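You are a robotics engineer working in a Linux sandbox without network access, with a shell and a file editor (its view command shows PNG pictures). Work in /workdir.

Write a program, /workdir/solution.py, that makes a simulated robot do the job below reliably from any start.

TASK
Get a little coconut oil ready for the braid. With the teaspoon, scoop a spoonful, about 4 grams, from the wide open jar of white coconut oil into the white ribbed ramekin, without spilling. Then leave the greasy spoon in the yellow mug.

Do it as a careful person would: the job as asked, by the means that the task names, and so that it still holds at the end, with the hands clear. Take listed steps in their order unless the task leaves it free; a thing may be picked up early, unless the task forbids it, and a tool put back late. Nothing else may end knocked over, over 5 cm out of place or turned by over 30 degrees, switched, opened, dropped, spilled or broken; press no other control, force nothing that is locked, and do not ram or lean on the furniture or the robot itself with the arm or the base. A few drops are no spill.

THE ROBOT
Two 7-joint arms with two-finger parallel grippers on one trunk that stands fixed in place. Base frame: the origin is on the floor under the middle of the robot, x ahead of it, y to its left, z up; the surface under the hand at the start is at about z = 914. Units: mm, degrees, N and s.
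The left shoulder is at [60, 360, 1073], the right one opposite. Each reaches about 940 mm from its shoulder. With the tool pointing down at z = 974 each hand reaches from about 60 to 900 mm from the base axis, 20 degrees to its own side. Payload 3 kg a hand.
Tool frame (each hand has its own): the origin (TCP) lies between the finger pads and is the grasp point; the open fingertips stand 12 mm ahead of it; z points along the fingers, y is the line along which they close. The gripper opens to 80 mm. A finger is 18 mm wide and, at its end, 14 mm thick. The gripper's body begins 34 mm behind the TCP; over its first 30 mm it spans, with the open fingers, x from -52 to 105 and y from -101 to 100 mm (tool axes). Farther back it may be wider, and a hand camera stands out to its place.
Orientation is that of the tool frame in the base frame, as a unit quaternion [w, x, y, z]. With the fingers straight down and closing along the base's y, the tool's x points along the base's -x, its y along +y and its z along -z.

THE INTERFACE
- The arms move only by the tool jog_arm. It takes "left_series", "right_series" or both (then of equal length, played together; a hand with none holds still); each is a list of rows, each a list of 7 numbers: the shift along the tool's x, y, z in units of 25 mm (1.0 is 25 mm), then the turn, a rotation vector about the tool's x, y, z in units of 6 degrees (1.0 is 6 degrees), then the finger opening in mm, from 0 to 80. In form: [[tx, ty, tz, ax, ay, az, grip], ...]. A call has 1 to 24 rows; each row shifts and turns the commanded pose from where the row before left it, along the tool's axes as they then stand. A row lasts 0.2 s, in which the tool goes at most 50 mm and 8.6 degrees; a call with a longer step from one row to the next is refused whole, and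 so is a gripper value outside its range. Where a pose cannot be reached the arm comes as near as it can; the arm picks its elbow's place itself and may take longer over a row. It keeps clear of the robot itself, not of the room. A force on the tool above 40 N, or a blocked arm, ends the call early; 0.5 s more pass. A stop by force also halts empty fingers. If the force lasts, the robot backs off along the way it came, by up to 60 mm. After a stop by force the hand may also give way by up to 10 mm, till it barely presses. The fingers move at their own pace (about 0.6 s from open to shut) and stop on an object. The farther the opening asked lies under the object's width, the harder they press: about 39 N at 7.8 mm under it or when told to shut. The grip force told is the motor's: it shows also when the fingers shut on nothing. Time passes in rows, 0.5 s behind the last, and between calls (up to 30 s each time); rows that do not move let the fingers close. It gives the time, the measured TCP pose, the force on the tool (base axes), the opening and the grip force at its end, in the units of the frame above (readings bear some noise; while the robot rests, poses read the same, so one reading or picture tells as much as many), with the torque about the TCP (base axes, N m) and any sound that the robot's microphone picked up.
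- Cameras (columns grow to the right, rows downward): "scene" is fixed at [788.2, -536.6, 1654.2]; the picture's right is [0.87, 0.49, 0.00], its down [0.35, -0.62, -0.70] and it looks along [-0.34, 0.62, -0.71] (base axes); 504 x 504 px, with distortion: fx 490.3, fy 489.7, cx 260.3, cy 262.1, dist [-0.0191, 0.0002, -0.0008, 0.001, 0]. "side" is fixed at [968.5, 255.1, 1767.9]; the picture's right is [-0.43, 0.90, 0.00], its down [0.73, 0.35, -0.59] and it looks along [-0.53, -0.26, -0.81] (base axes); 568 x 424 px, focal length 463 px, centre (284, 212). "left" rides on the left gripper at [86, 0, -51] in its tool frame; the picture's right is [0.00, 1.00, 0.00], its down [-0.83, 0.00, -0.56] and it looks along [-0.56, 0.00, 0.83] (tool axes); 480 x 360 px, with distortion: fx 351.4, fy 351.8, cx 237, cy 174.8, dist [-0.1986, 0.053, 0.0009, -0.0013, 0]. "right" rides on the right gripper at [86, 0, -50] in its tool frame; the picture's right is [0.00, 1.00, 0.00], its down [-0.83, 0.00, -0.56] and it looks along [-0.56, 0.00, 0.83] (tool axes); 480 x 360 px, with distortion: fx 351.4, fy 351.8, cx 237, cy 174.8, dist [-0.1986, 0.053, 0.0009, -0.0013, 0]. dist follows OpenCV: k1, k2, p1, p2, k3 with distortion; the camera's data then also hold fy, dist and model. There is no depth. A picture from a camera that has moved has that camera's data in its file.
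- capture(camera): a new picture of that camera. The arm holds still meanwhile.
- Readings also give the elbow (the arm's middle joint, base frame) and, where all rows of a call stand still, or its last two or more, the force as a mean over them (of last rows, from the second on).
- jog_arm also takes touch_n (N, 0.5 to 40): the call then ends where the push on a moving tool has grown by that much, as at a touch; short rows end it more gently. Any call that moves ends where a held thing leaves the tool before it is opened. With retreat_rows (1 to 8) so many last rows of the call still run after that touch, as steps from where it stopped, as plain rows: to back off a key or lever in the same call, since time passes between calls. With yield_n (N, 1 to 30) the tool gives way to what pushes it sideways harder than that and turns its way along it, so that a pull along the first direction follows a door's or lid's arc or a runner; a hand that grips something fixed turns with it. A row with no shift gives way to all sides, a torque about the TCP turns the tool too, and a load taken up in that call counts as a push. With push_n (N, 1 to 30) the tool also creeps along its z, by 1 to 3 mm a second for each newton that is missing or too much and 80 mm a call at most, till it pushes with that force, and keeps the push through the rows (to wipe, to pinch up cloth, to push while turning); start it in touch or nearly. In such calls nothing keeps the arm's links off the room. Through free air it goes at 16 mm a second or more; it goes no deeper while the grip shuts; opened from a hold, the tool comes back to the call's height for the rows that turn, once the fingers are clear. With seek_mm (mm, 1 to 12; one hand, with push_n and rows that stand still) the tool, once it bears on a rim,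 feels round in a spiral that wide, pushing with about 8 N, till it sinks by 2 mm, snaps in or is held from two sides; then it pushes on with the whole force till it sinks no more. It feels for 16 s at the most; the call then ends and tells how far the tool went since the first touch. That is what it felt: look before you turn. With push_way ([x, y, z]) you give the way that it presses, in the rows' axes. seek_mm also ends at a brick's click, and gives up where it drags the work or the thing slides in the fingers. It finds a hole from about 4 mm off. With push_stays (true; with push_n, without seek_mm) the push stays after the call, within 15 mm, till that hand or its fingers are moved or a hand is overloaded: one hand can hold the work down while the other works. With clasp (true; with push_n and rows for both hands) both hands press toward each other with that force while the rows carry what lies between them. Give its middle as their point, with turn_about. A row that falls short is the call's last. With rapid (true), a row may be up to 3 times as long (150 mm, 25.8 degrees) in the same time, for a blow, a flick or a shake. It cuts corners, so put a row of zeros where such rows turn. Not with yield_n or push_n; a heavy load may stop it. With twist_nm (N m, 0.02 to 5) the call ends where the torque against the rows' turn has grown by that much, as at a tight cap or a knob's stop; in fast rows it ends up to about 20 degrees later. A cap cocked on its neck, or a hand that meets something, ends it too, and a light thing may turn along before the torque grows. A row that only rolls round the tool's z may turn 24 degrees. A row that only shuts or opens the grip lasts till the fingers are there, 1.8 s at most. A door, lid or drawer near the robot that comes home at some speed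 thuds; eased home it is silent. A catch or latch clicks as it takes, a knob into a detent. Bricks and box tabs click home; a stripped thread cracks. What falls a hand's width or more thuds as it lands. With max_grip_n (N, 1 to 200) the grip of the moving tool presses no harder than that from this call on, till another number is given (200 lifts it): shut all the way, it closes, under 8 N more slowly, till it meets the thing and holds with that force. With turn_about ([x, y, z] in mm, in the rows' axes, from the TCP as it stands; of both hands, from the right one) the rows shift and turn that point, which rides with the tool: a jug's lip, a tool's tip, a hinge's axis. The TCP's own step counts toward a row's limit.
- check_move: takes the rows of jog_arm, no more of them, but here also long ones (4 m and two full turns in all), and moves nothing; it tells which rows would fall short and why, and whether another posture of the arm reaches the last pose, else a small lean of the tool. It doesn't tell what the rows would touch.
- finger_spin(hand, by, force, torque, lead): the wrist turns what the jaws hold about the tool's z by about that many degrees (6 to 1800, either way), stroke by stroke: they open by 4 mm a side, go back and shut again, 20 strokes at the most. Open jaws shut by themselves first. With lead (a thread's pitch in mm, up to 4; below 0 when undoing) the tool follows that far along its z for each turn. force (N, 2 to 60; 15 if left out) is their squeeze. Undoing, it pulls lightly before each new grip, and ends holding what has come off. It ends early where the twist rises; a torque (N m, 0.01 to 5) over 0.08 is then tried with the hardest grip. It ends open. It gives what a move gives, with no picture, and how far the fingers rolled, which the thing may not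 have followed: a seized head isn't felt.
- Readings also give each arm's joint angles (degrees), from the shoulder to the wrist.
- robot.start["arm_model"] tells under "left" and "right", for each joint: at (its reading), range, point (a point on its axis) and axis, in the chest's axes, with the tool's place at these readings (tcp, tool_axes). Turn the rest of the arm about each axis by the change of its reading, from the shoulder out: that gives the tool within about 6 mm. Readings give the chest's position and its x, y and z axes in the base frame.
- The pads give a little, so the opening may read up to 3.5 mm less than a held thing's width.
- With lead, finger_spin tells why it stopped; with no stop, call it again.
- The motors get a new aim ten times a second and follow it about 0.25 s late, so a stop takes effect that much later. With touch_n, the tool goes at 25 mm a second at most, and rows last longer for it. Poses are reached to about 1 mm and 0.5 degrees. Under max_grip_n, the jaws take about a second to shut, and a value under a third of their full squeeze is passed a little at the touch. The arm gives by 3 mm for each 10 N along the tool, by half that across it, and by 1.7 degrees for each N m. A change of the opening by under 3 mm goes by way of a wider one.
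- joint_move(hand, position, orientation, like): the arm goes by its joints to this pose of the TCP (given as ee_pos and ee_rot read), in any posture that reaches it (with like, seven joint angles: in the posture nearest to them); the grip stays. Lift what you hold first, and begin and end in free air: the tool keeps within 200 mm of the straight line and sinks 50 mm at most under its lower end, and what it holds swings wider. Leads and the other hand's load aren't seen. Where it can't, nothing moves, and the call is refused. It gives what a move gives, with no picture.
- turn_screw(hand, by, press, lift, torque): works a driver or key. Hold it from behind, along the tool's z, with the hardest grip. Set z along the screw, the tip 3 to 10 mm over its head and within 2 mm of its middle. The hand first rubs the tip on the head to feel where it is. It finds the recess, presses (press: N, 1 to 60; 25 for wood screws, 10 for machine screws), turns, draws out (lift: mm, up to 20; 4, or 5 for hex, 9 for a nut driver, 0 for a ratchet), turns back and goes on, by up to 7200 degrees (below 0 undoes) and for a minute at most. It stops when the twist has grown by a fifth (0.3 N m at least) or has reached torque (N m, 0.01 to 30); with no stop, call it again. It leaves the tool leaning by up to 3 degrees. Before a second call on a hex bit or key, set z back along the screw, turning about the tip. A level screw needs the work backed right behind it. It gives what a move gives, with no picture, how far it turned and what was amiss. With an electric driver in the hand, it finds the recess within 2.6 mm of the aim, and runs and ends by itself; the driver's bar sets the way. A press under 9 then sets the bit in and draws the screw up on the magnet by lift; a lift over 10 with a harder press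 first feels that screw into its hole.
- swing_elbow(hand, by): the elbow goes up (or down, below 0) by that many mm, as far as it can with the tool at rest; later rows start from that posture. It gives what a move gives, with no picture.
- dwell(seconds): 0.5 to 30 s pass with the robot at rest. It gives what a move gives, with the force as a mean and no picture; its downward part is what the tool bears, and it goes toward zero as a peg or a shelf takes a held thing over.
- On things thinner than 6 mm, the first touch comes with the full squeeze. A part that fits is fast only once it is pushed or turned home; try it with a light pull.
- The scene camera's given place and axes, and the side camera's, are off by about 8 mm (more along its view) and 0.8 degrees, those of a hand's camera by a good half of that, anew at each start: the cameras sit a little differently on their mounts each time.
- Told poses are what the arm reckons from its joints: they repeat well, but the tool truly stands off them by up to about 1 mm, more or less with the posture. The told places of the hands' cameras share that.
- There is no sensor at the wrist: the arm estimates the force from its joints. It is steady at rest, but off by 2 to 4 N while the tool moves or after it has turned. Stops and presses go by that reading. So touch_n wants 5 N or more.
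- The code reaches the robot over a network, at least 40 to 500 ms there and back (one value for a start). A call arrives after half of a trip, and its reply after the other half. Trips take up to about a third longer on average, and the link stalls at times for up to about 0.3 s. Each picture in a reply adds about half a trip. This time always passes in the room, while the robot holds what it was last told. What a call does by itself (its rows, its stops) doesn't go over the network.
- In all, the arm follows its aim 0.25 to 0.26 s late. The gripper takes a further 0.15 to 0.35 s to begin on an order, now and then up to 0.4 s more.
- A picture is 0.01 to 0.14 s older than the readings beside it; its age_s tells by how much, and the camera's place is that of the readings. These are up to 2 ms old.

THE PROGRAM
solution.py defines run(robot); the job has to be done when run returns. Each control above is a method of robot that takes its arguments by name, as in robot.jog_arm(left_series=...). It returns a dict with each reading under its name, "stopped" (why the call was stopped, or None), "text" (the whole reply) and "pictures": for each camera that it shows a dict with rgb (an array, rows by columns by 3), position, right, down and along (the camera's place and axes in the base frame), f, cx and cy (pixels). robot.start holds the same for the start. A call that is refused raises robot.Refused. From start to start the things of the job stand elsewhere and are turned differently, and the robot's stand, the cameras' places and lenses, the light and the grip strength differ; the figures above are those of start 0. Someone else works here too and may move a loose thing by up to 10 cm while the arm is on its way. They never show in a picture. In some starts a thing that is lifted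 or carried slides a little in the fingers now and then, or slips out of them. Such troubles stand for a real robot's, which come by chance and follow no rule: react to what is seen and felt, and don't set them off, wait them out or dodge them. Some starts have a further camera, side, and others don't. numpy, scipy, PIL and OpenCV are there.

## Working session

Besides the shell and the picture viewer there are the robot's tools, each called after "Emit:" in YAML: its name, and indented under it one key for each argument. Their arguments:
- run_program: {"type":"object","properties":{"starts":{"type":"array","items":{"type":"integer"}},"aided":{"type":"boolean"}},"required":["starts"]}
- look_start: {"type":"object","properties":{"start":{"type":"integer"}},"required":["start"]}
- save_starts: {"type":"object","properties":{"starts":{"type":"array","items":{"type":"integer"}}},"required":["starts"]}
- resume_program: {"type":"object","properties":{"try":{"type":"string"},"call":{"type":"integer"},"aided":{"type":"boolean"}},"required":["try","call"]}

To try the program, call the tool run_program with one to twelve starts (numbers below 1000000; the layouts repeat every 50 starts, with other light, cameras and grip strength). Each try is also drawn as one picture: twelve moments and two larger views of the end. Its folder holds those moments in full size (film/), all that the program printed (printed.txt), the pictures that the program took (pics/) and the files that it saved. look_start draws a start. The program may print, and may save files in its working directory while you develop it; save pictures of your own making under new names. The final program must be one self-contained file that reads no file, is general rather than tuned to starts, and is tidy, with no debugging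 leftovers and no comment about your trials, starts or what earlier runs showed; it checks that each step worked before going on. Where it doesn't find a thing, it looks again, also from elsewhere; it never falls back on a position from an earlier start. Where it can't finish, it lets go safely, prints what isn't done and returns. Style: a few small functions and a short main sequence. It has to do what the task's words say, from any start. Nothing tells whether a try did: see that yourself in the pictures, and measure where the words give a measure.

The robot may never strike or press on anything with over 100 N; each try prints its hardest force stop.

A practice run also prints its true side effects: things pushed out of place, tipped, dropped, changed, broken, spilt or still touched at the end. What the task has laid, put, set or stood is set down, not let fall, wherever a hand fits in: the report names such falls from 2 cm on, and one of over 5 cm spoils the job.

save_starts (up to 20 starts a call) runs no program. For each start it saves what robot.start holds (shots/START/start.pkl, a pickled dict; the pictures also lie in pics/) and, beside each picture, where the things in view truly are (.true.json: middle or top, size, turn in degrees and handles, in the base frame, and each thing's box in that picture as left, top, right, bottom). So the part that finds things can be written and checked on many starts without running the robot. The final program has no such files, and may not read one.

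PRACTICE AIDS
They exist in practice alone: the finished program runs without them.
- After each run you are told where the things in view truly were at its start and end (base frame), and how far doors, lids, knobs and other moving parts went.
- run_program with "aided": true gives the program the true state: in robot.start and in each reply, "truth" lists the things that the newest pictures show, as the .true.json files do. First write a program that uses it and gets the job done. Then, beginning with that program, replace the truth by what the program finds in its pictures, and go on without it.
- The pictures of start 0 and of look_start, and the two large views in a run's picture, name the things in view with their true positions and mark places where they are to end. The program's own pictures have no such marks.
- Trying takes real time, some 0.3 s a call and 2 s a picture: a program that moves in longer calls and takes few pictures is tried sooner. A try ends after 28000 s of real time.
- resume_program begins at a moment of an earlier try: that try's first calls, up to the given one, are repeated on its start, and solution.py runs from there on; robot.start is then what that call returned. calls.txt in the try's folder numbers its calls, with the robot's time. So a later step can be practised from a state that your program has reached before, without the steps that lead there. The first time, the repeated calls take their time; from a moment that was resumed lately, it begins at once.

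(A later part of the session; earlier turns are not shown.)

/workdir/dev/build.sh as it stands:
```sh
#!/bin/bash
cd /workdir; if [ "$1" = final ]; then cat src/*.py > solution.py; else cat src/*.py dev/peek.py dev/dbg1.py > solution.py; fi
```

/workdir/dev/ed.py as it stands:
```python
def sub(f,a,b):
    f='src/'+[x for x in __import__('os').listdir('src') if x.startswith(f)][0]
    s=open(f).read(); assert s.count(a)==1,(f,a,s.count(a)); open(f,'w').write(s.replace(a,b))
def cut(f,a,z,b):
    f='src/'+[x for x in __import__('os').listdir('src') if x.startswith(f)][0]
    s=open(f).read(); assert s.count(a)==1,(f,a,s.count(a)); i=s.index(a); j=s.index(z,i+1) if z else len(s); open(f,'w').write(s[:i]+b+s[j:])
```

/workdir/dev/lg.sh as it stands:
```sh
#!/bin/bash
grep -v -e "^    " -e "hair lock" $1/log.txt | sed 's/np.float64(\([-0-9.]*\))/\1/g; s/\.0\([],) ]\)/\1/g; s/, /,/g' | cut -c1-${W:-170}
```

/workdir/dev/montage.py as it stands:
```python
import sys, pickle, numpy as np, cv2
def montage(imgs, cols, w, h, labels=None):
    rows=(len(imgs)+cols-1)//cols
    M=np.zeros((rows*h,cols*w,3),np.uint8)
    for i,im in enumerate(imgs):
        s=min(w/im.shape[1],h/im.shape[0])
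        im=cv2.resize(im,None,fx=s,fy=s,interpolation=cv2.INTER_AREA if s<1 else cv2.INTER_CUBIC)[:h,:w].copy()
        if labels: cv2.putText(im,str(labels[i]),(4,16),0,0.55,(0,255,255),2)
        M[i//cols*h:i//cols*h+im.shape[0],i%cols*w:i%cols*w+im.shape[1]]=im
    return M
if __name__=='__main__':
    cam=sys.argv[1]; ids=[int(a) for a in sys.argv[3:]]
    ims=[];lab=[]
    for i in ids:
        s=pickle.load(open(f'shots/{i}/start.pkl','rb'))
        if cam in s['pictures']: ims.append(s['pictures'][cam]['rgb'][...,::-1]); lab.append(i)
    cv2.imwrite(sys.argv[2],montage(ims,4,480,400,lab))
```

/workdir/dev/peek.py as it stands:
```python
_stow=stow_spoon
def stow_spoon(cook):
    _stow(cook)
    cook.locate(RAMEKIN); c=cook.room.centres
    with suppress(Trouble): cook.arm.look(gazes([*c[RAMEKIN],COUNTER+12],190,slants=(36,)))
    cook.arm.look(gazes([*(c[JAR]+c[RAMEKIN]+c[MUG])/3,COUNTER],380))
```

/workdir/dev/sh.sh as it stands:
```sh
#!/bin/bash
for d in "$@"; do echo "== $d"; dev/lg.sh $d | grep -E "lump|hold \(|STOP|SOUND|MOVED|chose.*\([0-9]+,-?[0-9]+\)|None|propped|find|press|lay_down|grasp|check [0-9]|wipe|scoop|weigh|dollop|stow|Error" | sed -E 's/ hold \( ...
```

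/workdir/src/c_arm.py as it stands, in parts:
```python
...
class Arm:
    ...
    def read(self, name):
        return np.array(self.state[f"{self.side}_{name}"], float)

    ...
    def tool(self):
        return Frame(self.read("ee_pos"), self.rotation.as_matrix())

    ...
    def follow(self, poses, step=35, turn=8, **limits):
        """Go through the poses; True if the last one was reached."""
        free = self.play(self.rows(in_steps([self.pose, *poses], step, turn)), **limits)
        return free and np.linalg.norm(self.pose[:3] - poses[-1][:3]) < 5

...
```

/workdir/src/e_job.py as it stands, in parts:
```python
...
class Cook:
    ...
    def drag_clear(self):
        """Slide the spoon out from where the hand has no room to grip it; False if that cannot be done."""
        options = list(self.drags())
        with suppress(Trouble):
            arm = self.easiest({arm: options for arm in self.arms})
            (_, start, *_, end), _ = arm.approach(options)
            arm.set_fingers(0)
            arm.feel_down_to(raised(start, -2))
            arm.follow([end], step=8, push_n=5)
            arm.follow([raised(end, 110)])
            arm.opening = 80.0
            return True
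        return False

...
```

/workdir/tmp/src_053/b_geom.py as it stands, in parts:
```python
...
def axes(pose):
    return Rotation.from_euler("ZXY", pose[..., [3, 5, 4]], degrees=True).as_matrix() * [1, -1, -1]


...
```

View /workdir/tmp/m.png

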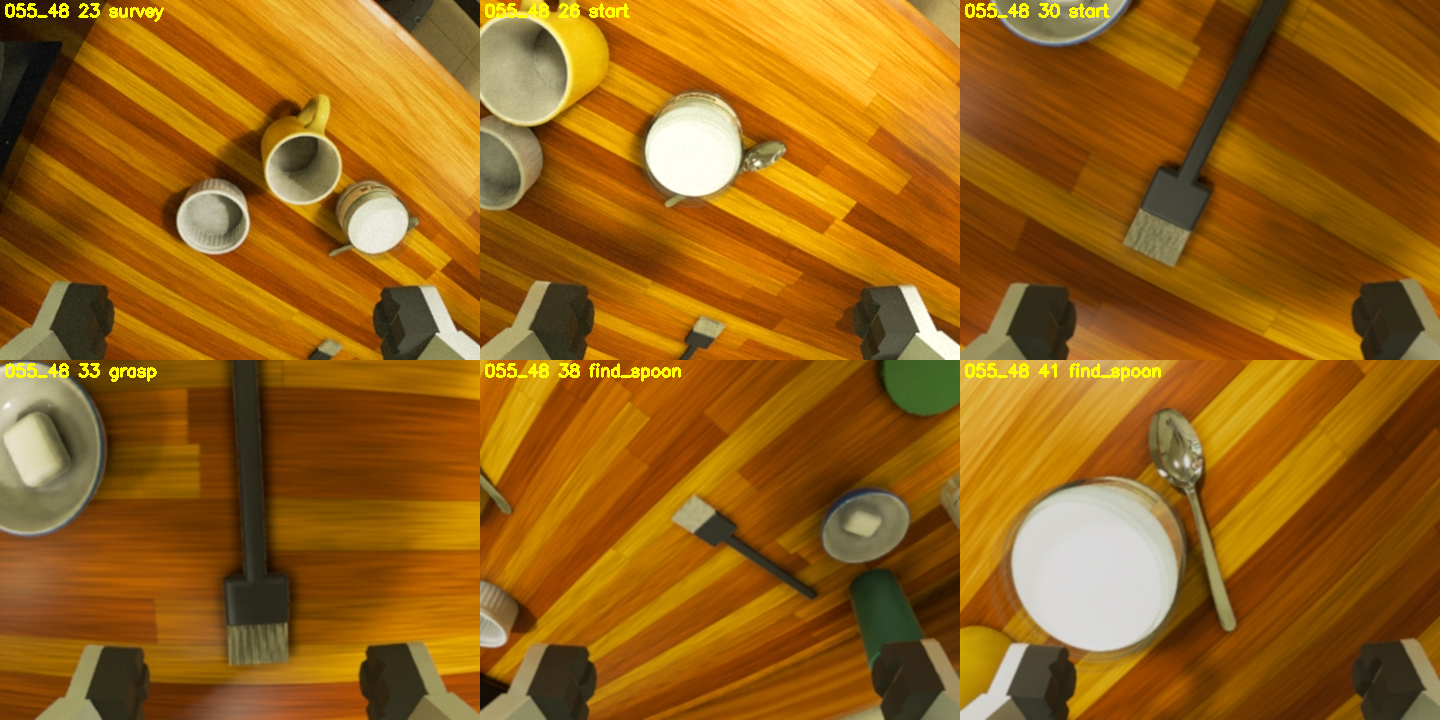

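```bash
cd /workdir && python - <<'EOF'
exec(open('dev/ed.py').read())
sub('e',"arm.follow([end], step=8, push_n=5)","arm.follow([end], step=8, push_n=5, push_way=(-arm.tool.axes[2]).tolist())")
EOF
dev/build.sh; ls runs | sed 's/.*start//' | sort -n | uniq | tr '\n' ' '
```

```text
0 1 2 3 4 5 6 7 8 9 10 11 12 13 14 15 16 17 18 19 20 21 22 23 24 25 26 27 28 29 30 31 32 33 34 35 36 37 38 39 40 41 42 43 44 45 46 47 48 49 52 55 59 65 68 70 71 73 74 77 100 101 102 103 115 118 150 154 156 157 158 159 160 162 166 
```

Emit:
run_program:
  starts: [245,247,230,238,206,223,241,248]

```text
start 245: the program ran to its end; ended at 243 s after 102 calls; force stops 0; side effects: none; picture: runs/056_start245/film.png
truly, at the start (base frame, mm): teaspoon middle [624.0, 384.0, 921.0], turned 46.0 degrees; coconut oil jar middle [505.0, -115.0, 954.0], turned -3.0 degrees; oil dish middle [781.0, -98.0, 937.0], turned 135.0 degrees; mug middle [634.0, -137.0, 961.0], turned 74.0 degrees; pizza key middle [553.0, -398.0, 1092.0], slid to -0.0 (shut 0.0, open 2.0); potato key middle [574.0, -398.0, 1092.0], slid to -0.0 (shut 0.0, open 2.0); popcorn key middle [595.0, -398.0, 1092.0], slid to -0.0 (shut 0.0, open 2.0); veg key middle [553.0, -398.0, 1078.0], slid to -0.0 (shut 0.0, open 2.0); plate key middle [574.0, -398.0, 1078.0], slid to -0.0 (shut 0.0, open 2.0); drink key middle [595.0, -398.0, 1078.0], slid to -0.0 (shut 0.0, open 2.0); melt key middle [552.0, -398.0, 1064.0], slid to -0.0 (shut 0.0, open 2.0); soften key middle [574.0, -398.0, 1064.0], slid to -0.0 (shut 0.0, open 2.0); reheat key middle [595.0, -398.0, 1064.0], slid to -0.0 (shut 0.0, open 2.0); one minute key middle [552.0, -398.0, 1050.0], slid to -0.0 (shut 0.0, open 2.0); thirty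 second key middle [574.0, -398.0, 1050.0], slid to -0.0 (shut 0.0, open 2.0); ten second key middle [595.0, -398.0, 1050.0], slid to -0.0 (shut 0.0, open 2.0)
truly, at the end (base frame, mm): teaspoon middle [617.0, -148.0, 980.0], turned -31.0 degrees; coconut oil jar middle [505.0, -115.0, 954.0], turned -3.0 degrees; oil dish middle [781.0, -98.0, 937.0], turned 135.0 degrees; mug middle [634.0, -137.0, 961.0], turned 74.0 degrees; harbour picture middle [463.0, -787.0, 1355.0], turned 180.0 degrees; door release button middle [573.0, -396.0, 956.0], slid to -0.0 (shut 0.0, open 5.0)
truly, parts that move: pizza key slides from 0 (shut) to 2 (open) mm: -0 at the start, -0 to -0 on the way, -0 at the end; potato key slides from 0 (shut) to 2 (open) mm: -0 at the start, -0 to -0 on the way, -0 at the end; popcorn key slides from 0 (shut) to 2 (open) mm: -0 at the start, -0 to -0 on the way, -0 at the end; veg key slides from 0 (shut) to 2 (open) mm: -0 at the start, -0 to -0 on the way, -0 at the end; plate key slides from 0 (shut) to 2 (open) mm: -0 at the start, -0 to -0 on the way, -0 at the end; drink key slides from 0 (shut) to 2 (open) mm: -0 at the start, -0 to -0 on the way, -0 at the end; melt key slides from 0 (shut) to 2 (open) mm: -0 at the start, -0 to -0 on the way, -0 at the end; soften key slides from 0 (shut) to 2 (open) mm: -0 at the start, -0 to -0 on the way, -0 at the end
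The spoon carries about 3.5 g of oil.
Done: a spoonful of oil in the ramekin.
Done: the spoon in the mug.

start 247: the program ran to its end; ended at 234 s after 124 calls; force stops 0; side effects: none; picture: runs/056_start247/film.png
truly, at the start (base frame, mm): teaspoon middle [647.0, 268.0, 921.0], turned 162.0 degrees; coconut oil jar middle [624.0, -48.0, 954.0], turned -12.0 degrees; oil dish middle [838.0, -81.0, 937.0], turned 47.0 degrees; mug middle [734.0, -239.0, 961.0], turned -69.0 degrees; popcorn key middle [595.0, -448.0, 1092.0], slid to -0.0 (shut 0.0, open 2.0); potato key middle [574.0, -448.0, 1092.0], slid to -0.0 (shut 0.0, open 2.0); pizza key middle [553.0, -448.0, 1092.0], slid to -0.0 (shut 0.0, open 2.0); drink key middle [595.0, -448.0, 1078.0], slid to -0.0 (shut 0.0, open 2.0); plate key middle [574.0, -448.0, 1078.0], slid to -0.0 (shut 0.0, open 2.0); veg key middle [553.0, -448.0, 1078.0], slid to -0.0 (shut 0.0, open 2.0); reheat key middle [595.0, -448.0, 1064.0], slid to -0.0 (shut 0.0, open 2.0); soften key middle [574.0, -448.0, 1064.0], slid to -0.0 (shut 0.0, open 2.0); melt key middle [552.0, -448.0, 1064.0], slid to -0.0 (shut 0.0, open 2.0); ten second key middle [595.0, -448.0, 1050.0], slid to -0.0 (shut 0.0, open 2.0); thirty second key middle [574.0, -448.0, 1050.0], slid to -0.0 (shut 0.0, open 2.0); one minute key middle [552.0, -448.0, 1050.0], slid to -0.0 (shut 0.0, open 2.0)
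truly, at the end (base frame, mm): teaspoon middle [733.0, -211.0, 980.0], turned -111.0 degrees; coconut oil jar middle [624.0, -48.0, 954.0], turned -12.0 degrees; oil dish middle [838.0, -81.0, 937.0], turned 47.0 degrees; mug middle [734.0, -239.0, 961.0], turned -69.0 degrees; pizza key middle [553.0, -448.0, 1092.0], slid to -0.0 (shut 0.0, open 2.0); veg key middle [553.0, -448.0, 1078.0], slid to -0.0 (shut 0.0, open 2.0); potato key middle [574.0, -448.0, 1092.0], slid to -0.0 (shut 0.0, open 2.0); melt key middle [552.0, -448.0, 1064.0], slid to -0.0 (shut 0.0, open 2.0); popcorn key middle [595.0, -448.0, 1092.0], slid to -0.0 (shut 0.0, open 2.0); door release button middle [573.0, -446.0, 956.0], slid to -0.0 (shut 0.0, open 5.0)
truly, parts that move: popcorn key slides from 0 (shut) to 2 (open) mm: -0 at the start, -0 to -0 on the way, -0 at the end; potato key slides from 0 (shut) to 2 (open) mm: -0 at the start, -0 to -0 on the way, -0 at the end; pizza key slides from 0 (shut) to 2 (open) mm: -0 at the start, -0 to -0 on the way, -0 at the end; drink key slides from 0 (shut) to 2 (open) mm: -0 at the start, -0 to -0 on the way, -0 at the end; plate key slides from 0 (shut) to 2 (open) mm: -0 at the start, -0 to -0 on the way, -0 at the end; veg key slides from 0 (shut) to 2 (open) mm: -0 at the start, -0 to -0 on the way, -0 at the end; reheat key slides from 0 (shut) to 2 (open) mm: -0 at the start, -0 to -0 on the way, -0 at the end; soften key slides from 0 (shut) to 2 (open) mm: -0 at the start, -0 to -0 on the way, -0 at the end
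The spoon carries about 4.2 g of oil.
Done: a spoonful of oil in the ramekin.
Done: the spoon in the mug.

start 230: the program ran to its end; ended at 272 s after 119 calls; force stops 0; side effects: none; picture: runs/056_start230/film.png
truly, at the start (base frame, mm): teaspoon middle [598.0, 304.0, 921.0], turned -128.0 degrees; coconut oil jar middle [635.0, -104.0, 954.0], turned -86.0 degrees; oil dish middle [826.0, -283.0, 937.0], turned -70.0 degrees; mug middle [666.0, -356.0, 961.0], turned -124.0 degrees; potato key middle [574.0, -448.0, 1092.0], slid to -0.0 (shut 0.0, open 2.0); popcorn key middle [595.0, -448.0, 1092.0], slid to -0.0 (shut 0.0, open 2.0); pizza key middle [553.0, -448.0, 1092.0], slid to -0.0 (shut 0.0, open 2.0); plate key middle [574.0, -448.0, 1078.0], slid to -0.0 (shut 0.0, open 2.0); drink key middle [595.0, -448.0, 1078.0], slid to -0.0 (shut 0.0, open 2.0); veg key middle [553.0, -448.0, 1078.0], slid to -0.0 (shut 0.0, open 2.0); soften key middle [574.0, -448.0, 1064.0], slid to -0.0 (shut 0.0, open 2.0); reheat key middle [595.0, -448.0, 1064.0], slid to -0.0 (shut 0.0, open 2.0); melt key middle [552.0, -448.0, 1064.0], slid to -0.0 (shut 0.0, open 2.0); thirty second key middle [574.0, -448.0, 1050.0], slid to -0.0 (shut 0.0, open 2.0); ten second key middle [595.0, -448.0, 1050.0], slid to -0.0 (shut 0.0, open 2.0); one minute key middle [552.0, -448.0, 1050.0], slid to -0.0 (shut 0.0, open 2.0)
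truly, at the end (base frame, mm): teaspoon middle [680.0, -354.0, 981.0], turned 110.0 degrees; coconut oil jar middle [635.0, -104.0, 954.0], turned -86.0 degrees; oil dish middle [826.0, -283.0, 937.0], turned -70.0 degrees; mug middle [666.0, -356.0, 961.0], turned -124.0 degrees; pizza key middle [553.0, -448.0, 1092.0], slid to -0.0 (shut 0.0, open 2.0); veg key middle [553.0, -448.0, 1078.0], slid to -0.0 (shut 0.0, open 2.0); potato key middle [574.0, -448.0, 1092.0], slid to -0.0 (shut 0.0, open 2.0); melt key middle [552.0, -448.0, 1064.0], slid to -0.0 (shut 0.0, open 2.0); plate key middle [574.0, -448.0, 1078.0], slid to -0.0 (shut 0.0, open 2.0); one minute key middle [552.0, -448.0, 1050.0], slid to -0.0 (shut 0.0, open 2.0); popcorn key middle [595.0, -448.0, 1092.0], slid to -0.0 (shut 0.0, open 2.0); soften key middle [574.0, -448.0, 1064.0], slid to -0.0 (shut 0.0, open 2.0); drink key middle [595.0, -448.0, 1078.0], slid to -0.0 (shut 0.0, open 2.0); thirty second key middle [574.0, -448.0, 1050.0], slid to -0.0 (shut 0.0, open 2.0); reheat key middle [595.0, -448.0, 1064.0], slid to -0.0 (shut 0.0, open 2.0); ten second key middle [595.0, -448.0, 1050.0], slid to -0.0 (shut 0.0, open 2.0)
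truly, parts that move: potato key slides from 0 (shut) to 2 (open) mm: -0 at the start, -0 to -0 on the way, -0 at the end; popcorn key slides from 0 (shut) to 2 (open) mm: -0 at the start, -0 to -0 on the way, -0 at the end; pizza key slides from 0 (shut) to 2 (open) mm: -0 at the start, -0 to -0 on the way, -0 at the end; plate key slides from 0 (shut) to 2 (open) mm: -0 at the start, -0 to -0 on the way, -0 at the end; drink key slides from 0 (shut) to 2 (open) mm: -0 at the start, -0 to -0 on the way, -0 at the end; veg key slides from 0 (shut) to 2 (open) mm: -0 at the start, -0 to -0 on the way, -0 at the end; soften key slides from 0 (shut) to 2 (open) mm: -0 at the start, -0 to -0 on the way, -0 at the end; reheat key slides from 0 (shut) to 2 (open) mm: -0 at the start, -0 to -0 on the way, -0 at the end
The spoon carries about 4.2 g of oil.
Done: a spoonful of oil in the ramekin.
Done: the spoon in the mug.

start 238: the program ran to its end; ended at 254 s after 112 calls; force stops 0; side effects: none; picture: runs/056_start238/film.png
truly, at the start (base frame, mm): teaspoon middle [607.0, 348.0, 921.0], turned 75.0 degrees; coconut oil jar middle [606.0, -47.0, 954.0], turned -155.0 degrees; oil dish middle [804.0, 53.0, 937.0], turned 44.0 degrees; mug middle [819.0, -247.0, 961.0], turned -86.0 degrees; popcorn key middle [595.0, -348.0, 1092.0], slid to -0.0 (shut 0.0, open 2.0); potato key middle [574.0, -348.0, 1092.0], slid to -0.0 (shut 0.0, open 2.0); drink key middle [595.0, -348.0, 1078.0], slid to -0.0 (shut 0.0, open 2.0); pizza key middle [553.0, -348.0, 1092.0], slid to -0.0 (shut 0.0, open 2.0); plate key middle [574.0, -348.0, 1078.0], slid to -0.0 (shut 0.0, open 2.0); veg key middle [553.0, -348.0, 1078.0], slid to -0.0 (shut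 0.0, open 2.0); reheat key middle [595.0, -348.0, 1064.0], slid to -0.0 (shut 0.0, open 2.0); soften key middle [574.0, -348.0, 1064.0], slid to -0.0 (shut 0.0, open 2.0); melt key middle [552.0, -348.0, 1064.0], slid to -0.0 (shut 0.0, open 2.0); ten second key middle [595.0, -348.0, 1050.0], slid to -0.0 (shut 0.0, open 2.0); thirty second key middle [574.0, -348.0, 1050.0], slid to -0.0 (shut 0.0, open 2.0); one minute key middle [552.0, -348.0, 1050.0], slid to -0.0 (shut 0.0, open 2.0)
truly, at the end (base frame, mm): teaspoon middle [829.0, -237.0, 981.0], turned 141.0 degrees; coconut oil jar middle [606.0, -47.0, 954.0], turned -155.0 degrees; oil dish middle [804.0, 53.0, 937.0], turned 44.0 degrees; mug middle [819.0, -247.0, 961.0], turned -86.0 degrees; pizza key middle [553.0, -348.0, 1092.0], slid to -0.0 (shut 0.0, open 2.0); veg key middle [553.0, -348.0, 1078.0], slid to -0.0 (shut 0.0, open 2.0); potato key middle [574.0, -348.0, 1092.0], slid to -0.0 (shut 0.0, open 2.0); melt key middle [552.0, -348.0, 1064.0], slid to -0.0 (shut 0.0, open 2.0); one minute key middle [552.0, -348.0, 1050.0], slid to -0.0 (shut 0.0, open 2.0); popcorn key middle [595.0, -348.0, 1092.0], slid to -0.0 (shut 0.0, open 2.0); soften key middle [574.0, -348.0, 1064.0], slid to -0.0 (shut 0.0, open 2.0); drink key middle [595.0, -348.0, 1078.0], slid to -0.0 (shut 0.0, open 2.0); reheat key middle [595.0, -348.0, 1064.0], slid to -0.0 (shut 0.0, open 2.0); harbour picture middle [463.0, -737.0, 1355.0], turned 180.0 degrees; start key middle [552.0, -348.0, 985.0], slid to -0.0 (shut 0.0, open 2.0); stop key middle [594.0, -348.0, 985.0], slid to -0.0 (shut 0.0, open 2.0)
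truly, parts that move: popcorn key slides from 0 (shut) to 2 (open) mm: -0 at the start, -0 to -0 on the way, -0 at the end; potato key slides from 0 (shut) to 2 (open) mm: -0 at the start, -0 to -0 on the way, -0 at the end; drink key slides from 0 (shut) to 2 (open) mm: -0 at the start, -0 to -0 on the way, -0 at the end; pizza key slides from 0 (shut) to 2 (open) mm: -0 at the start, -0 to -0 on the way, -0 at the end; plate key slides from 0 (shut) to 2 (open) mm: -0 at the start, -0 to -0 on the way, -0 at the end; veg key slides from 0 (shut) to 2 (open) mm: -0 at the start, -0 to -0 on the way, -0 at the end; reheat key slides from 0 (shut) to 2 (open) mm: -0 at the start, -0 to -0 on the way, -0 at the end; soften key slides from 0 (shut) to 2 (open) mm: -0 at the start, -0 to -0 on the way, -0 at the end
The spoon carries about 4.0 g of oil.
Done: a spoonful of oil in the ramekin.
Done: the spoon in the mug.

start 206: the program ran to its end; ended at 282 s after 169 calls; force stops 0; side effects: none; picture: runs/056_start206/film.png
truly, at the start (base frame, mm): teaspoon middle [576.0, 258.0, 921.0], turned -116.0 degrees; coconut oil jar middle [607.0, -233.0, 954.0], turned 48.0 degrees; oil dish middle [738.0, -149.0, 937.0], turned 68.0 degrees; mug middle [561.0, -363.0, 961.0], turned 168.0 degrees; pizza key middle [503.0, -448.0, 1092.0], slid to -0.0 (shut 0.0, open 2.0); potato key middle [524.0, -448.0, 1092.0], slid to -0.0 (shut 0.0, open 2.0); popcorn key middle [545.0, -448.0, 1092.0], slid to -0.0 (shut 0.0, open 2.0); veg key middle [503.0, -448.0, 1078.0], slid to -0.0 (shut 0.0, open 2.0); plate key middle [524.0, -448.0, 1078.0], slid to -0.0 (shut 0.0, open 2.0); drink key middle [545.0, -448.0, 1078.0], slid to -0.0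 (shut 0.0, open 2.0); melt key middle [502.0, -448.0, 1064.0], slid to -0.0 (shut 0.0, open 2.0); soften key middle [524.0, -448.0, 1064.0], slid to -0.0 (shut 0.0, open 2.0); reheat key middle [545.0, -448.0, 1064.0], slid to -0.0 (shut 0.0, open 2.0); one minute key middle [502.0, -448.0, 1050.0], slid to -0.0 (shut 0.0, open 2.0); thirty second key middle [524.0, -448.0, 1050.0], slid to -0.0 (shut 0.0, open 2.0); ten second key middle [545.0, -448.0, 1050.0], slid to -0.0 (shut 0.0, open 2.0)
truly, at the end (base frame, mm): teaspoon middle [584.0, -380.0, 981.0], turned 112.0 degrees; coconut oil jar middle [607.0, -233.0, 954.0], turned 48.0 degrees; oil dish middle [738.0, -149.0, 937.0], turned 68.0 degrees; mug middle [561.0, -363.0, 961.0], turned 168.0 degrees; pizza key middle [503.0, -448.0, 1092.0], slid to -0.0 (shut 0.0, open 2.0); veg key middle [503.0, -448.0, 1078.0], slid to -0.0 (shut 0.0, open 2.0); potato key middle [524.0, -448.0, 1092.0], slid to -0.0 (shut 0.0, open 2.0); melt key middle [502.0, -448.0, 1064.0], slid to -0.0 (shut 0.0, open 2.0); plate key middle [524.0, -448.0, 1078.0], slid to -0.0 (shut 0.0, open 2.0); popcorn key middle [545.0, -448.0, 1092.0], slid to -0.0 (shut 0.0, open 2.0); one minute key middle [502.0, -448.0, 1050.0], slid to -0.0 (shut 0.0, open 2.0); soften key middle [524.0, -448.0, 1064.0], slid to -0.0 (shut 0.0, open 2.0); drink key middle [545.0, -448.0, 1078.0], slid to -0.0 (shut 0.0, open 2.0); thirty second key middle [524.0, -448.0, 1050.0], slid to -0.0 (shut 0.0, open 2.0); reheat key middle [545.0, -448.0, 1064.0], slid to -0.0 (shut 0.0, open 2.0); ten second key middle [545.0, -448.0, 1050.0], slid to -0.0 (shut 0.0, open 2.0)
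truly, parts that move: pizza key slides from 0 (shut) to 2 (open) mm: -0 at the start, -0 to -0 on the way, -0 at the end; potato key slides from 0 (shut) to 2 (open) mm: -0 at the start, -0 to -0 on the way, -0 at the end; popcorn key slides from 0 (shut) to 2 (open) mm: -0 at the start, -0 to -0 on the way, -0 at the end; veg key slides from 0 (shut) to 2 (open) mm: -0 at the start, -0 to -0 on the way, -0 at the end; plate key slides from 0 (shut) to 2 (open) mm: -0 at the start, -0 to -0 on the way, -0 at the end; drink key slides from 0 (shut) to 2 (open) mm: -0 at the start, -0 to -0 on the way, -0 at the end; melt key slides from 0 (shut) to 2 (open) mm: -0 at the start, -0 to -0 on the way, -0 at the end; soften key slides from 0 (shut) to 2 (open) mm: -0 at the start, -0 to -0 on the way, -0 at the end
The spoon carries about 4.0 g of oil.
Done: a spoonful of oil in the ramekin.
Done: the spoon in the mug.

start 223: the program ran to its end; ended at 243 s after 116 calls; force stops 0; side effects: none; picture: runs/056_start223/film.png
truly, at the start (base frame, mm): teaspoon middle [630.0, 474.0, 921.0], turned 148.0 degrees; coconut oil jar middle [574.0, 44.0, 954.0], turned -18.0 degrees; oil dish middle [714.0, 3.0, 937.0], turned 50.0 degrees; mug middle [715.0, -265.0, 961.0], turned 77.0 degrees; popcorn key middle [545.0, -348.0, 1092.0], slid to -0.0 (shut 0.0, open 2.0); potato key middle [524.0, -348.0, 1092.0], slid to -0.0 (shut 0.0, open 2.0); pizza key middle [503.0, -348.0, 1092.0], slid to -0.0 (shut 0.0, open 2.0); drink key middle [545.0, -348.0, 1078.0], slid to -0.0 (shut 0.0, open 2.0); plate key middle [524.0, -348.0, 1078.0], slid to -0.0 (shut 0.0, open 2.0); veg key middle [503.0, -348.0, 1078.0], slid to -0.0 (shut 0.0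, open 2.0); reheat key middle [545.0, -348.0, 1064.0], slid to -0.0 (shut 0.0, open 2.0); soften key middle [524.0, -348.0, 1064.0], slid to -0.0 (shut 0.0, open 2.0); melt key middle [503.0, -348.0, 1064.0], slid to -0.0 (shut 0.0, open 2.0); ten second key middle [545.0, -348.0, 1050.0], slid to -0.0 (shut 0.0, open 2.0); thirty second key middle [524.0, -348.0, 1050.0], slid to -0.0 (shut 0.0, open 2.0); one minute key middle [503.0, -348.0, 1050.0], slid to -0.0 (shut 0.0, open 2.0)
truly, at the end (base frame, mm): teaspoon middle [716.0, -295.0, 981.0], turned 108.0 degrees; coconut oil jar middle [574.0, 44.0, 954.0], turned -18.0 degrees; oil dish middle [714.0, 3.0, 937.0], turned 50.0 degrees; mug middle [715.0, -265.0, 961.0], turned 77.0 degrees; potato key middle [524.0, -348.0, 1092.0], slid to -0.0 (shut 0.0, open 2.0); harbour picture middle [413.0, -737.0, 1355.0], turned 180.0 degrees; start key middle [502.0, -348.0, 985.0], slid to -0.0 (shut 0.0, open 2.0); stop key middle [544.0, -348.0, 985.0], slid to -0.0 (shut 0.0, open 2.0); door release button middle [524.0, -346.0, 956.0], slid to -0.0 (shut 0.0, open 5.0); microwave middle [709.0, -519.0, 1049.0], turned -180.0 degrees
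truly, parts that move: popcorn key slides from 0 (shut) to 2 (open) mm: -0 at the start, -0 to -0 on the way, -0 at the end; potato key slides from 0 (shut) to 2 (open) mm: -0 at the start, -0 to -0 on the way, -0 at the end; pizza key slides from 0 (shut) to 2 (open) mm: -0 at the start, -0 to -0 on the way, -0 at the end; drink key slides from 0 (shut) to 2 (open) mm: -0 at the start, -0 to -0 on the way, -0 at the end; plate key slides from 0 (shut) to 2 (open) mm: -0 at the start, -0 to -0 on the way, -0 at the end; veg key slides from 0 (shut) to 2 (open) mm: -0 at the start, -0 to -0 on the way, -0 at the end; reheat key slides from 0 (shut) to 2 (open) mm: -0 at the start, -0 to -0 on the way, -0 at the end; soften key slides from 0 (shut) to 2 (open) mm: -0 at the start, -0 to -0 on the way, -0 at the end
The spoon carries about 4.0 g of oil.
Done: a spoonful of oil in the ramekin.
Done: the spoon in the mug.

start 241: the program ran to its end; ended at 232 s after 111 calls; force stops 0; side effects: none; picture: runs/056_start241/film.png
truly, at the start (base frame, mm): teaspoon middle [486.0, 252.0, 921.0], turned 110.0 degrees; coconut oil jar middle [450.0, -240.0, 954.0], turned 145.0 degrees; oil dish middle [786.0, -242.0, 937.0], turned 46.0 degrees; mug middle [618.0, -364.0, 961.0], turned 47.0 degrees; pizza key middle [503.0, -448.0, 1092.0], slid to -0.0 (shut 0.0, open 2.0); potato key middle [524.0, -448.0, 1092.0], slid to -0.0 (shut 0.0, open 2.0); popcorn key middle [545.0, -448.0, 1092.0], slid to -0.0 (shut 0.0, open 2.0); veg key middle [503.0, -448.0, 1078.0], slid to -0.0 (shut 0.0, open 2.0); plate key middle [524.0, -448.0, 1078.0], slid to -0.0 (shut 0.0, open 2.0); drink key middle [545.0, -448.0, 1078.0], slid to -0.0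 (shut 0.0, open 2.0); melt key middle [503.0, -448.0, 1064.0], slid to -0.0 (shut 0.0, open 2.0); soften key middle [524.0, -448.0, 1064.0], slid to -0.0 (shut 0.0, open 2.0); reheat key middle [545.0, -448.0, 1064.0], slid to -0.0 (shut 0.0, open 2.0); one minute key middle [503.0, -448.0, 1050.0], slid to -0.0 (shut 0.0, open 2.0); thirty second key middle [524.0, -448.0, 1050.0], slid to -0.0 (shut 0.0, open 2.0); ten second key middle [545.0, -448.0, 1050.0], slid to -0.0 (shut 0.0, open 2.0)
truly, at the end (base frame, mm): teaspoon middle [611.0, -387.0, 980.0], turned 109.0 degrees; coconut oil jar middle [450.0, -240.0, 954.0], turned 145.0 degrees; oil dish middle [786.0, -242.0, 937.0], turned 46.0 degrees; mug middle [618.0, -364.0, 961.0], turned 47.0 degrees; pizza key middle [503.0, -448.0, 1092.0], slid to -0.0 (shut 0.0, open 2.0); veg key middle [503.0, -448.0, 1078.0], slid to -0.0 (shut 0.0, open 2.0); potato key middle [524.0, -448.0, 1092.0], slid to -0.0 (shut 0.0, open 2.0); melt key middle [503.0, -448.0, 1064.0], slid to -0.0 (shut 0.0, open 2.0); plate key middle [524.0, -448.0, 1078.0], slid to -0.0 (shut 0.0, open 2.0); popcorn key middle [545.0, -448.0, 1092.0], slid to -0.0 (shut 0.0, open 2.0); one minute key middle [503.0, -448.0, 1050.0], slid to -0.0 (shut 0.0, open 2.0); start key middle [502.0, -448.0, 985.0], slid to -0.0 (shut 0.0, open 2.0); stop key middle [544.0, -448.0, 985.0], slid to -0.0 (shut 0.0, open 2.0); door release button middle [524.0, -446.0, 956.0], slid to -0.0 (shut 0.0, open 5.0); harbour picture middle [413.0, -837.0, 1355.0], turned 180.0 degrees
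truly, parts that move: pizza key slides from 0 (shut) to 2 (open) mm: -0 at the start, -0 to -0 on the way, -0 at the end; potato key slides from 0 (shut) to 2 (open) mm: -0 at the start, -0 to -0 on the way, -0 at the end; popcorn key slides from 0 (shut) to 2 (open) mm: -0 at the start, -0 to -0 on the way, -0 at the end; veg key slides from 0 (shut) to 2 (open) mm: -0 at the start, -0 to -0 on the way, -0 at the end; plate key slides from 0 (shut) to 2 (open) mm: -0 at the start, -0 to -0 on the way, -0 at the end; drink key slides from 0 (shut) to 2 (open) mm: -0 at the start, -0 to -0 on the way, -0 at the end; melt key slides from 0 (shut) to 2 (open) mm: -0 at the start, -0 to -0 on the way, -0 at the end; soften key slides from 0 (shut) to 2 (open) mm: -0 at the start, -0 to -0 on the way, -0 at the end
The spoon carries about 3.7 g of oil.
Done: a spoonful of oil in the ramekin.
Done: the spoon in the mug.

start 248: the program ran to its end; ended at 196 s after 95 calls; force stops 0; side effects: none; picture: runs/056_start248/film.png
truly, at the start (base frame, mm): teaspoon middle [576.0, 190.0, 921.0], turned -135.0 degrees; coconut oil jar middle [557.0, 18.0, 954.0], turned -64.0 degrees; oil dish middle [679.0, -149.0, 937.0], turned -17.0 degrees; mug middle [533.0, -127.0, 961.0], turned -163.0 degrees; popcorn key middle [495.0, -398.0, 1092.0], slid to -0.0 (shut 0.0, open 2.0); potato key middle [474.0, -398.0, 1092.0], slid to -0.0 (shut 0.0, open 2.0); drink key middle [495.0, -398.0, 1078.0], slid to -0.0 (shut 0.0, open 2.0); plate key middle [474.0, -398.0, 1078.0], slid to -0.0 (shut 0.0, open 2.0); reheat key middle [495.0, -398.0, 1064.0], slid to -0.0 (shut 0.0, open 2.0); soften key middle [474.0, -398.0, 1064.0], slid to -0.0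 (shut 0.0, open 2.0); ten second key middle [495.0, -398.0, 1050.0], slid to -0.0 (shut 0.0, open 2.0); thirty second key middle [474.0, -398.0, 1050.0], slid to -0.0 (shut 0.0, open 2.0); one key middle [495.0, -398.0, 1030.0], slid to -0.0 (shut 0.0, open 2.0); two key middle [473.0, -398.0, 1030.0], slid to -0.0 (shut 0.0, open 2.0); four key middle [494.0, -398.0, 1016.0], slid to -0.0 (shut 0.0, open 2.0); five key middle [473.0, -398.0, 1016.0], slid to -0.0 (shut 0.0, open 2.0)
truly, at the end (base frame, mm): teaspoon middle [540.0, -116.0, 980.0], turned -34.0 degrees; coconut oil jar middle [557.0, 18.0, 954.0], turned -64.0 degrees; oil dish middle [679.0, -149.0, 937.0], turned -17.0 degrees; mug middle [533.0, -127.0, 961.0], turned -163.0 degrees; pizza key middle [453.0, -398.0, 1092.0], slid to -0.0 (shut 0.0, open 2.0); popcorn key middle [495.0, -398.0, 1092.0], slid to -0.0 (shut 0.0, open 2.0); door release button middle [473.0, -396.0, 956.0], slid to -0.0 (shut 0.0, open 5.0); microwave middle [659.0, -569.0, 1049.0], turned 180.0 degrees; microwave door middle [700.0, -411.0, 1055.0], turned to -0.0 degrees (shut 0.0, open 100.0)
truly, parts that move: popcorn key slides from 0 (shut) to 2 (open) mm: -0 at the start, -0 to -0 on the way, -0 at the end; potato key slides from 0 (shut) to 2 (open) mm: -0 at the start, -0 to -0 on the way, -0 at the end; drink key slides from 0 (shut) to 2 (open) mm: -0 at the start, -0 to -0 on the way, -0 at the end; plate key slides from 0 (shut) to 2 (open) mm: -0 at the start, -0 to -0 on the way, -0 at the end; reheat key slides from 0 (shut) to 2 (open) mm: -0 at the start, -0 to -0 on the way, -0 at the end; soften key slides from 0 (shut) to 2 (open) mm: -0 at the start, -0 to -0 on the way, -0 at the end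; ten second key slides from 0 (shut) to 2 (open) mm: -0 at the start, -0 to -0 on the way, -0 at the end; thirty second key slides from 0 (shut) to 2 (open) mm: -0 at the start, -0 to -0 on the way, -0 at the end
The spoon carries about 4.4 g of oil.
Done: a spoonful of oil in the ramekin.
Done: the spoon in the mug.
```

```bash
cd /workdir; dev/sh.sh runs/056_*; cat dev/ends.py; python dev/ends.py 056
```

```text
== runs/056_start206
S0.81 |grasp left@21  refit 0.9 [576.1,257.5,914,244.4,0,0] None  refit 0.88 [576.1,257.4,914,244.4,0,0] None |lay_down right@29 STOP 31 stopped in row 10 (left hand): the held thing left t |find_spoon@33 S0.87 S0.79  refit 0.65 [571.5,213.4,929,246.9,-4,180] None |grasp left@39  refit 0.89 [571.5,212.9,914,244,0,0] None  refit 0.88 [571,213.4,914,244.1,0,0] None |press_level (-12,7.86,35,0)@44  refit 0.89 [570.8,213,914,244.2,0,0] None |lay_down right@52 STOP 54 stopped in row 11 (left hand): the held thing left t |find_spoon@56 S0.89 S0.83  refit 0.67 [564.8,138.9,929,246.2,-4,180] None |grasp left@62  refit 0.85 [564.7,139.7,914,243.2,0,0] None  refit 0.73 [564.7,139.6,914,243,0,0] None |press_level (-12,7.86,35,0)@67  refit 0.91 [562.3,140.6,914,242.6,0,0] None |lay_down right@75 STOP 77 stopped in row 10 (left hand): the held thing left t |find_spoon@79 S0.86 S0.88  refit 0.66 [552.6,71.7,929,243.2,-4,180] None |grasp left@85  refit 0.91 [552.2,71.9,914,240.4,0,0] None  refit 0.89 [551.6,71.7,914,240.5,0,0] None |press_level (-12,7.86,35,0)@90 STOP 93 stopped in row 3 (left hand): the force on the tool   refit 0.89 [552.4,71.5,914,240.6,0,0] None |lay_down right@98 |find_spoon@102 S0.9 S0.89  refit 0.69 [542.4,11.8,929,237.2,-4,180] None |grasp right@109  refit 0.87 [543.5,11.8,914,237.1,0,0] None  refit 0.75 [543.2,13.3,914,238.1,0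,0] None |press_level (-12,7.86,35,0)@114  refit 0.95 [544.7,12.8,914,239,0,0] None |scoop@122 h-13/34 h-10/40 L11.24(0.6) |wipe@132 h-9/40 L11.08(0.53) h-9/33 L0(0.21) |stow_spoon@145 h-9/33 P0.5 END 282.1 None 
== runs/056_start223
S0.83 |grasp left@21  refit 0.95 [628.9,473.2,914,148.1,0,0] None  refit -0.4 [638.9,486.3,914,152.2,0,0] None |find_spoon@28 S0.92 S0.91  refit 0.7 [537,470.4,929,155.6,-4,180] None |grasp left@34  refit 0.92 [537.2,471.3,914,154.5,0,0] None  refit 0.85 [537.4,471.1,914,153.8,0,0] None |press_level (-12,7.86,35,0)@39 STOP 42 stopped in row 3 (left hand): the force on the tool   refit 0.96 [538.7,471.9,914,153.6,0,0] None |lay_down right@47 STOP 50 stopped in row 6 (left hand): the force on the tool  |grasp right@53  refit 0.94 [539.4,242.6,914,118.9,0,0] None  refit 0.95 [539.5,241.5,914,118.5,0,0] None |scoop@64 h-13/32 h-12/38 L11.2(0.62) |wipe@76 h-11/39 L12.53(0.65) h-11/31 L0(0.25) |stow_spoon@92 h-12/32 P0.49 END 242.6 None 
== runs/056_start230
S0.84 |grasp left@21  refit 0.85 [598.4,303,914,233.4,0,0] None  refit -0.18 [581.6,316,914,231.2,0,0] None |find_spoon@28 S0.82 S0.86  refit 0.7 [677.4,244.4,929,220.4,-4,180] None |grasp left@34  refit 0.87 [679.6,244.8,914,221,0,0] None  refit 0.69 [679.9,245.3,914,221.4,0,0] None |press_level (-12,5.93,18,0)@39  refit 0.87 [678.2,241.6,914,222.3,0,0] None |lay_down right@47 STOP 50 stopped in row 6 (left hand): the force on the tool  |grasp right@53  refit 0.75 [539.9,1.2,914,239,0,0] None  refit 0.79 [540.6,2.2,914,239.6,0,0] None |scoop@61 h-12/36 h-12/37 L10.07(0.69) h-12/36 h-11/38 L11.69(0.68) |wipe@81 h-12/37 L10.1(0.47) h-12/34 L0(0.18) |stow_spoon@95 h-11/31 P0.57 END 272 None 
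== runs/056_start238
S0.72 |grasp left@21  refit 0.93 [607.3,347,914,74.1,0,0] None  refit 0.71 [607.4,346.8,914,74.8,0,0] None |lay_down right@29 |grasp right@35  refit 0.9 [542.4,279.6,914,361,0,0] None  refit 0.96 [542.1,280.2,914,360.9,0,0] None |scoop@44 h-12/33 h-12/36 L12.91(0.65) h-12/33 h-11/36 L13.69(0.6) h-12/34 h-12/36 L11.37(0.68) |wipe@77 h-11/35 L10.94(0.54) h-11/28 L0(0.26) |stow_spoon@89 h-11/27 P0.52  chose right None effort False  chose right None effort False END 253.6 None 
== runs/056_start241
S0.83 |grasp right@20  refit 0.9 [486.9,250.4,914,110,0,0] None  refit -0.27 [475.3,234,914,102.1,0,0] None |find_spoon@27 S0.92 S0.91  refit 0.72 [538.6,333.8,929,106.6,-4,180] None |grasp left@34  refit 0.93 [539.7,331.1,914,110.4,0,0] None  refit 0.8 [539.4,331.1,914,110.2,0,0] None |press_level (-12,7.86,35,0)@39 STOP 42 stopped in row 3 (left hand): the force on the tool   refit 0.95 [540.8,331.3,914,109.5,0,0] None |lay_down right@47 |grasp right@53  refit 0.86 [539.8,80,914,119.8,0,0] None  refit 0.86 [540.4,78.6,914,119.6,0,0] None |scoop@61 h-14/35 h-14/36 L10.62(0.69) |wipe@71 h-14/34 L9.37(0.7) h-13/30 L0(0.18) |stow_spoon@86 h-13/30 P0.54 END 232 None 
== runs/056_start245
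S0.76 |grasp left@21  refit 0.95 [623.7,383.4,914,45.4,0,0] None  refit 0.68 [622.6,383.3,914,46,0,0] None |lay_down right@29 |grasp right@35  refit 0.81 [541.5,278.1,914,359.6,0,0] None  refit 0.94 [541.5,279,914,360.3,0,0] None |scoop@44 h-13/35 h-13/38 L12.54(0.5) h-13/36 h-13/37 L10.18(0.63) |wipe@65 h-13/36 L8.62(0.66) h-12/33 L0(0.24) |stow_spoon@80 h-12/31 P0.6 END 242.4 None 
== runs/056_start247
S0.81 |grasp left@21  refit 0.7 [650.3,270.1,914,162.2,0,0] None  refit 0.7 [651.1,272,914,161.9,0,0] None |lay_down right@29 |grasp right@35  refit 0.87 [538.4,159.9,914,151.2,0,0] None  refit -0.02 [526.7,146.8,914,143.5,0,0] None |find_spoon@43 S0.74 S0.65  refit 0.63 [590.4,191.3,929,153.5,-4,180] None |grasp left@50  refit 0.68 [586.9,194.5,914,153.8,0,0] None  refit 0.61 [589.4,194.5,914,154.4,0,0] None |press_level (-12,7.86,35,0)@55 STOP 58 stopped in row 3 (left hand): the force on the tool   refit 0.62 [592.9,195.8,914,152.8,0,0] None |lay_down right@63 |grasp right@69  refit 0.87 [538.4,159.5,914,151.2,0,0] None  refit 0.82 [538.3,158.8,914,150.9,0,0] None |scoop@77 h-13/35 h-13/36 L11.74(0.67) |wipe@87 h-13/35 L12.59(0.62)   check 93 right hand would fall short: row 8 (row 8: the ar h-13/31 L0(0.18) |stow_spoon@103 h-13/30 P0.63  chose right None effort False  chose right None effort False END 234.3 None 
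== runs/056_start248
S0.77 |grasp left@21  refit 0.85 [575.2,189.5,914,225.4,0,0] None  refit 0.92 [575.3,189.7,914,225.4,0,0] None |lay_down right@29 |grasp right@35  refit 0.92 [541.8,199.4,914,119,0,0] None  refit 0.92 [541.4,199.4,914,119.1,0,0] None |scoop@46 h-12/35 h-13/36 L12.18(0.63) |wipe@57 h-13/35 L11.03(0.69) h-12/32 L0(0.29) |stow_spoon@73 h-12/31 P0.53 END 196.1 None 
import sys,glob,cv2
sys.path.insert(0,'dev')
from montage import montage
ds=sorted(sum((glob.glob(f'runs/{a}*') for a in sys.argv[1:]),[]))
ims=[cv2.imread(sorted(glob.glob(d+'/film/11_*.png'))[-1]) for d in ds]
print(ims[0].shape)
ims=[im[:,(im.shape[1]-im.shape[0])//2:][:,:im.shape[0]][im.shape[0]//4:] for im in ims]
cv2.imwrite('tmp/e.png',montage(ims,3,660,495,[d[5:] for d in ds]))
(400, 640, 3)
```

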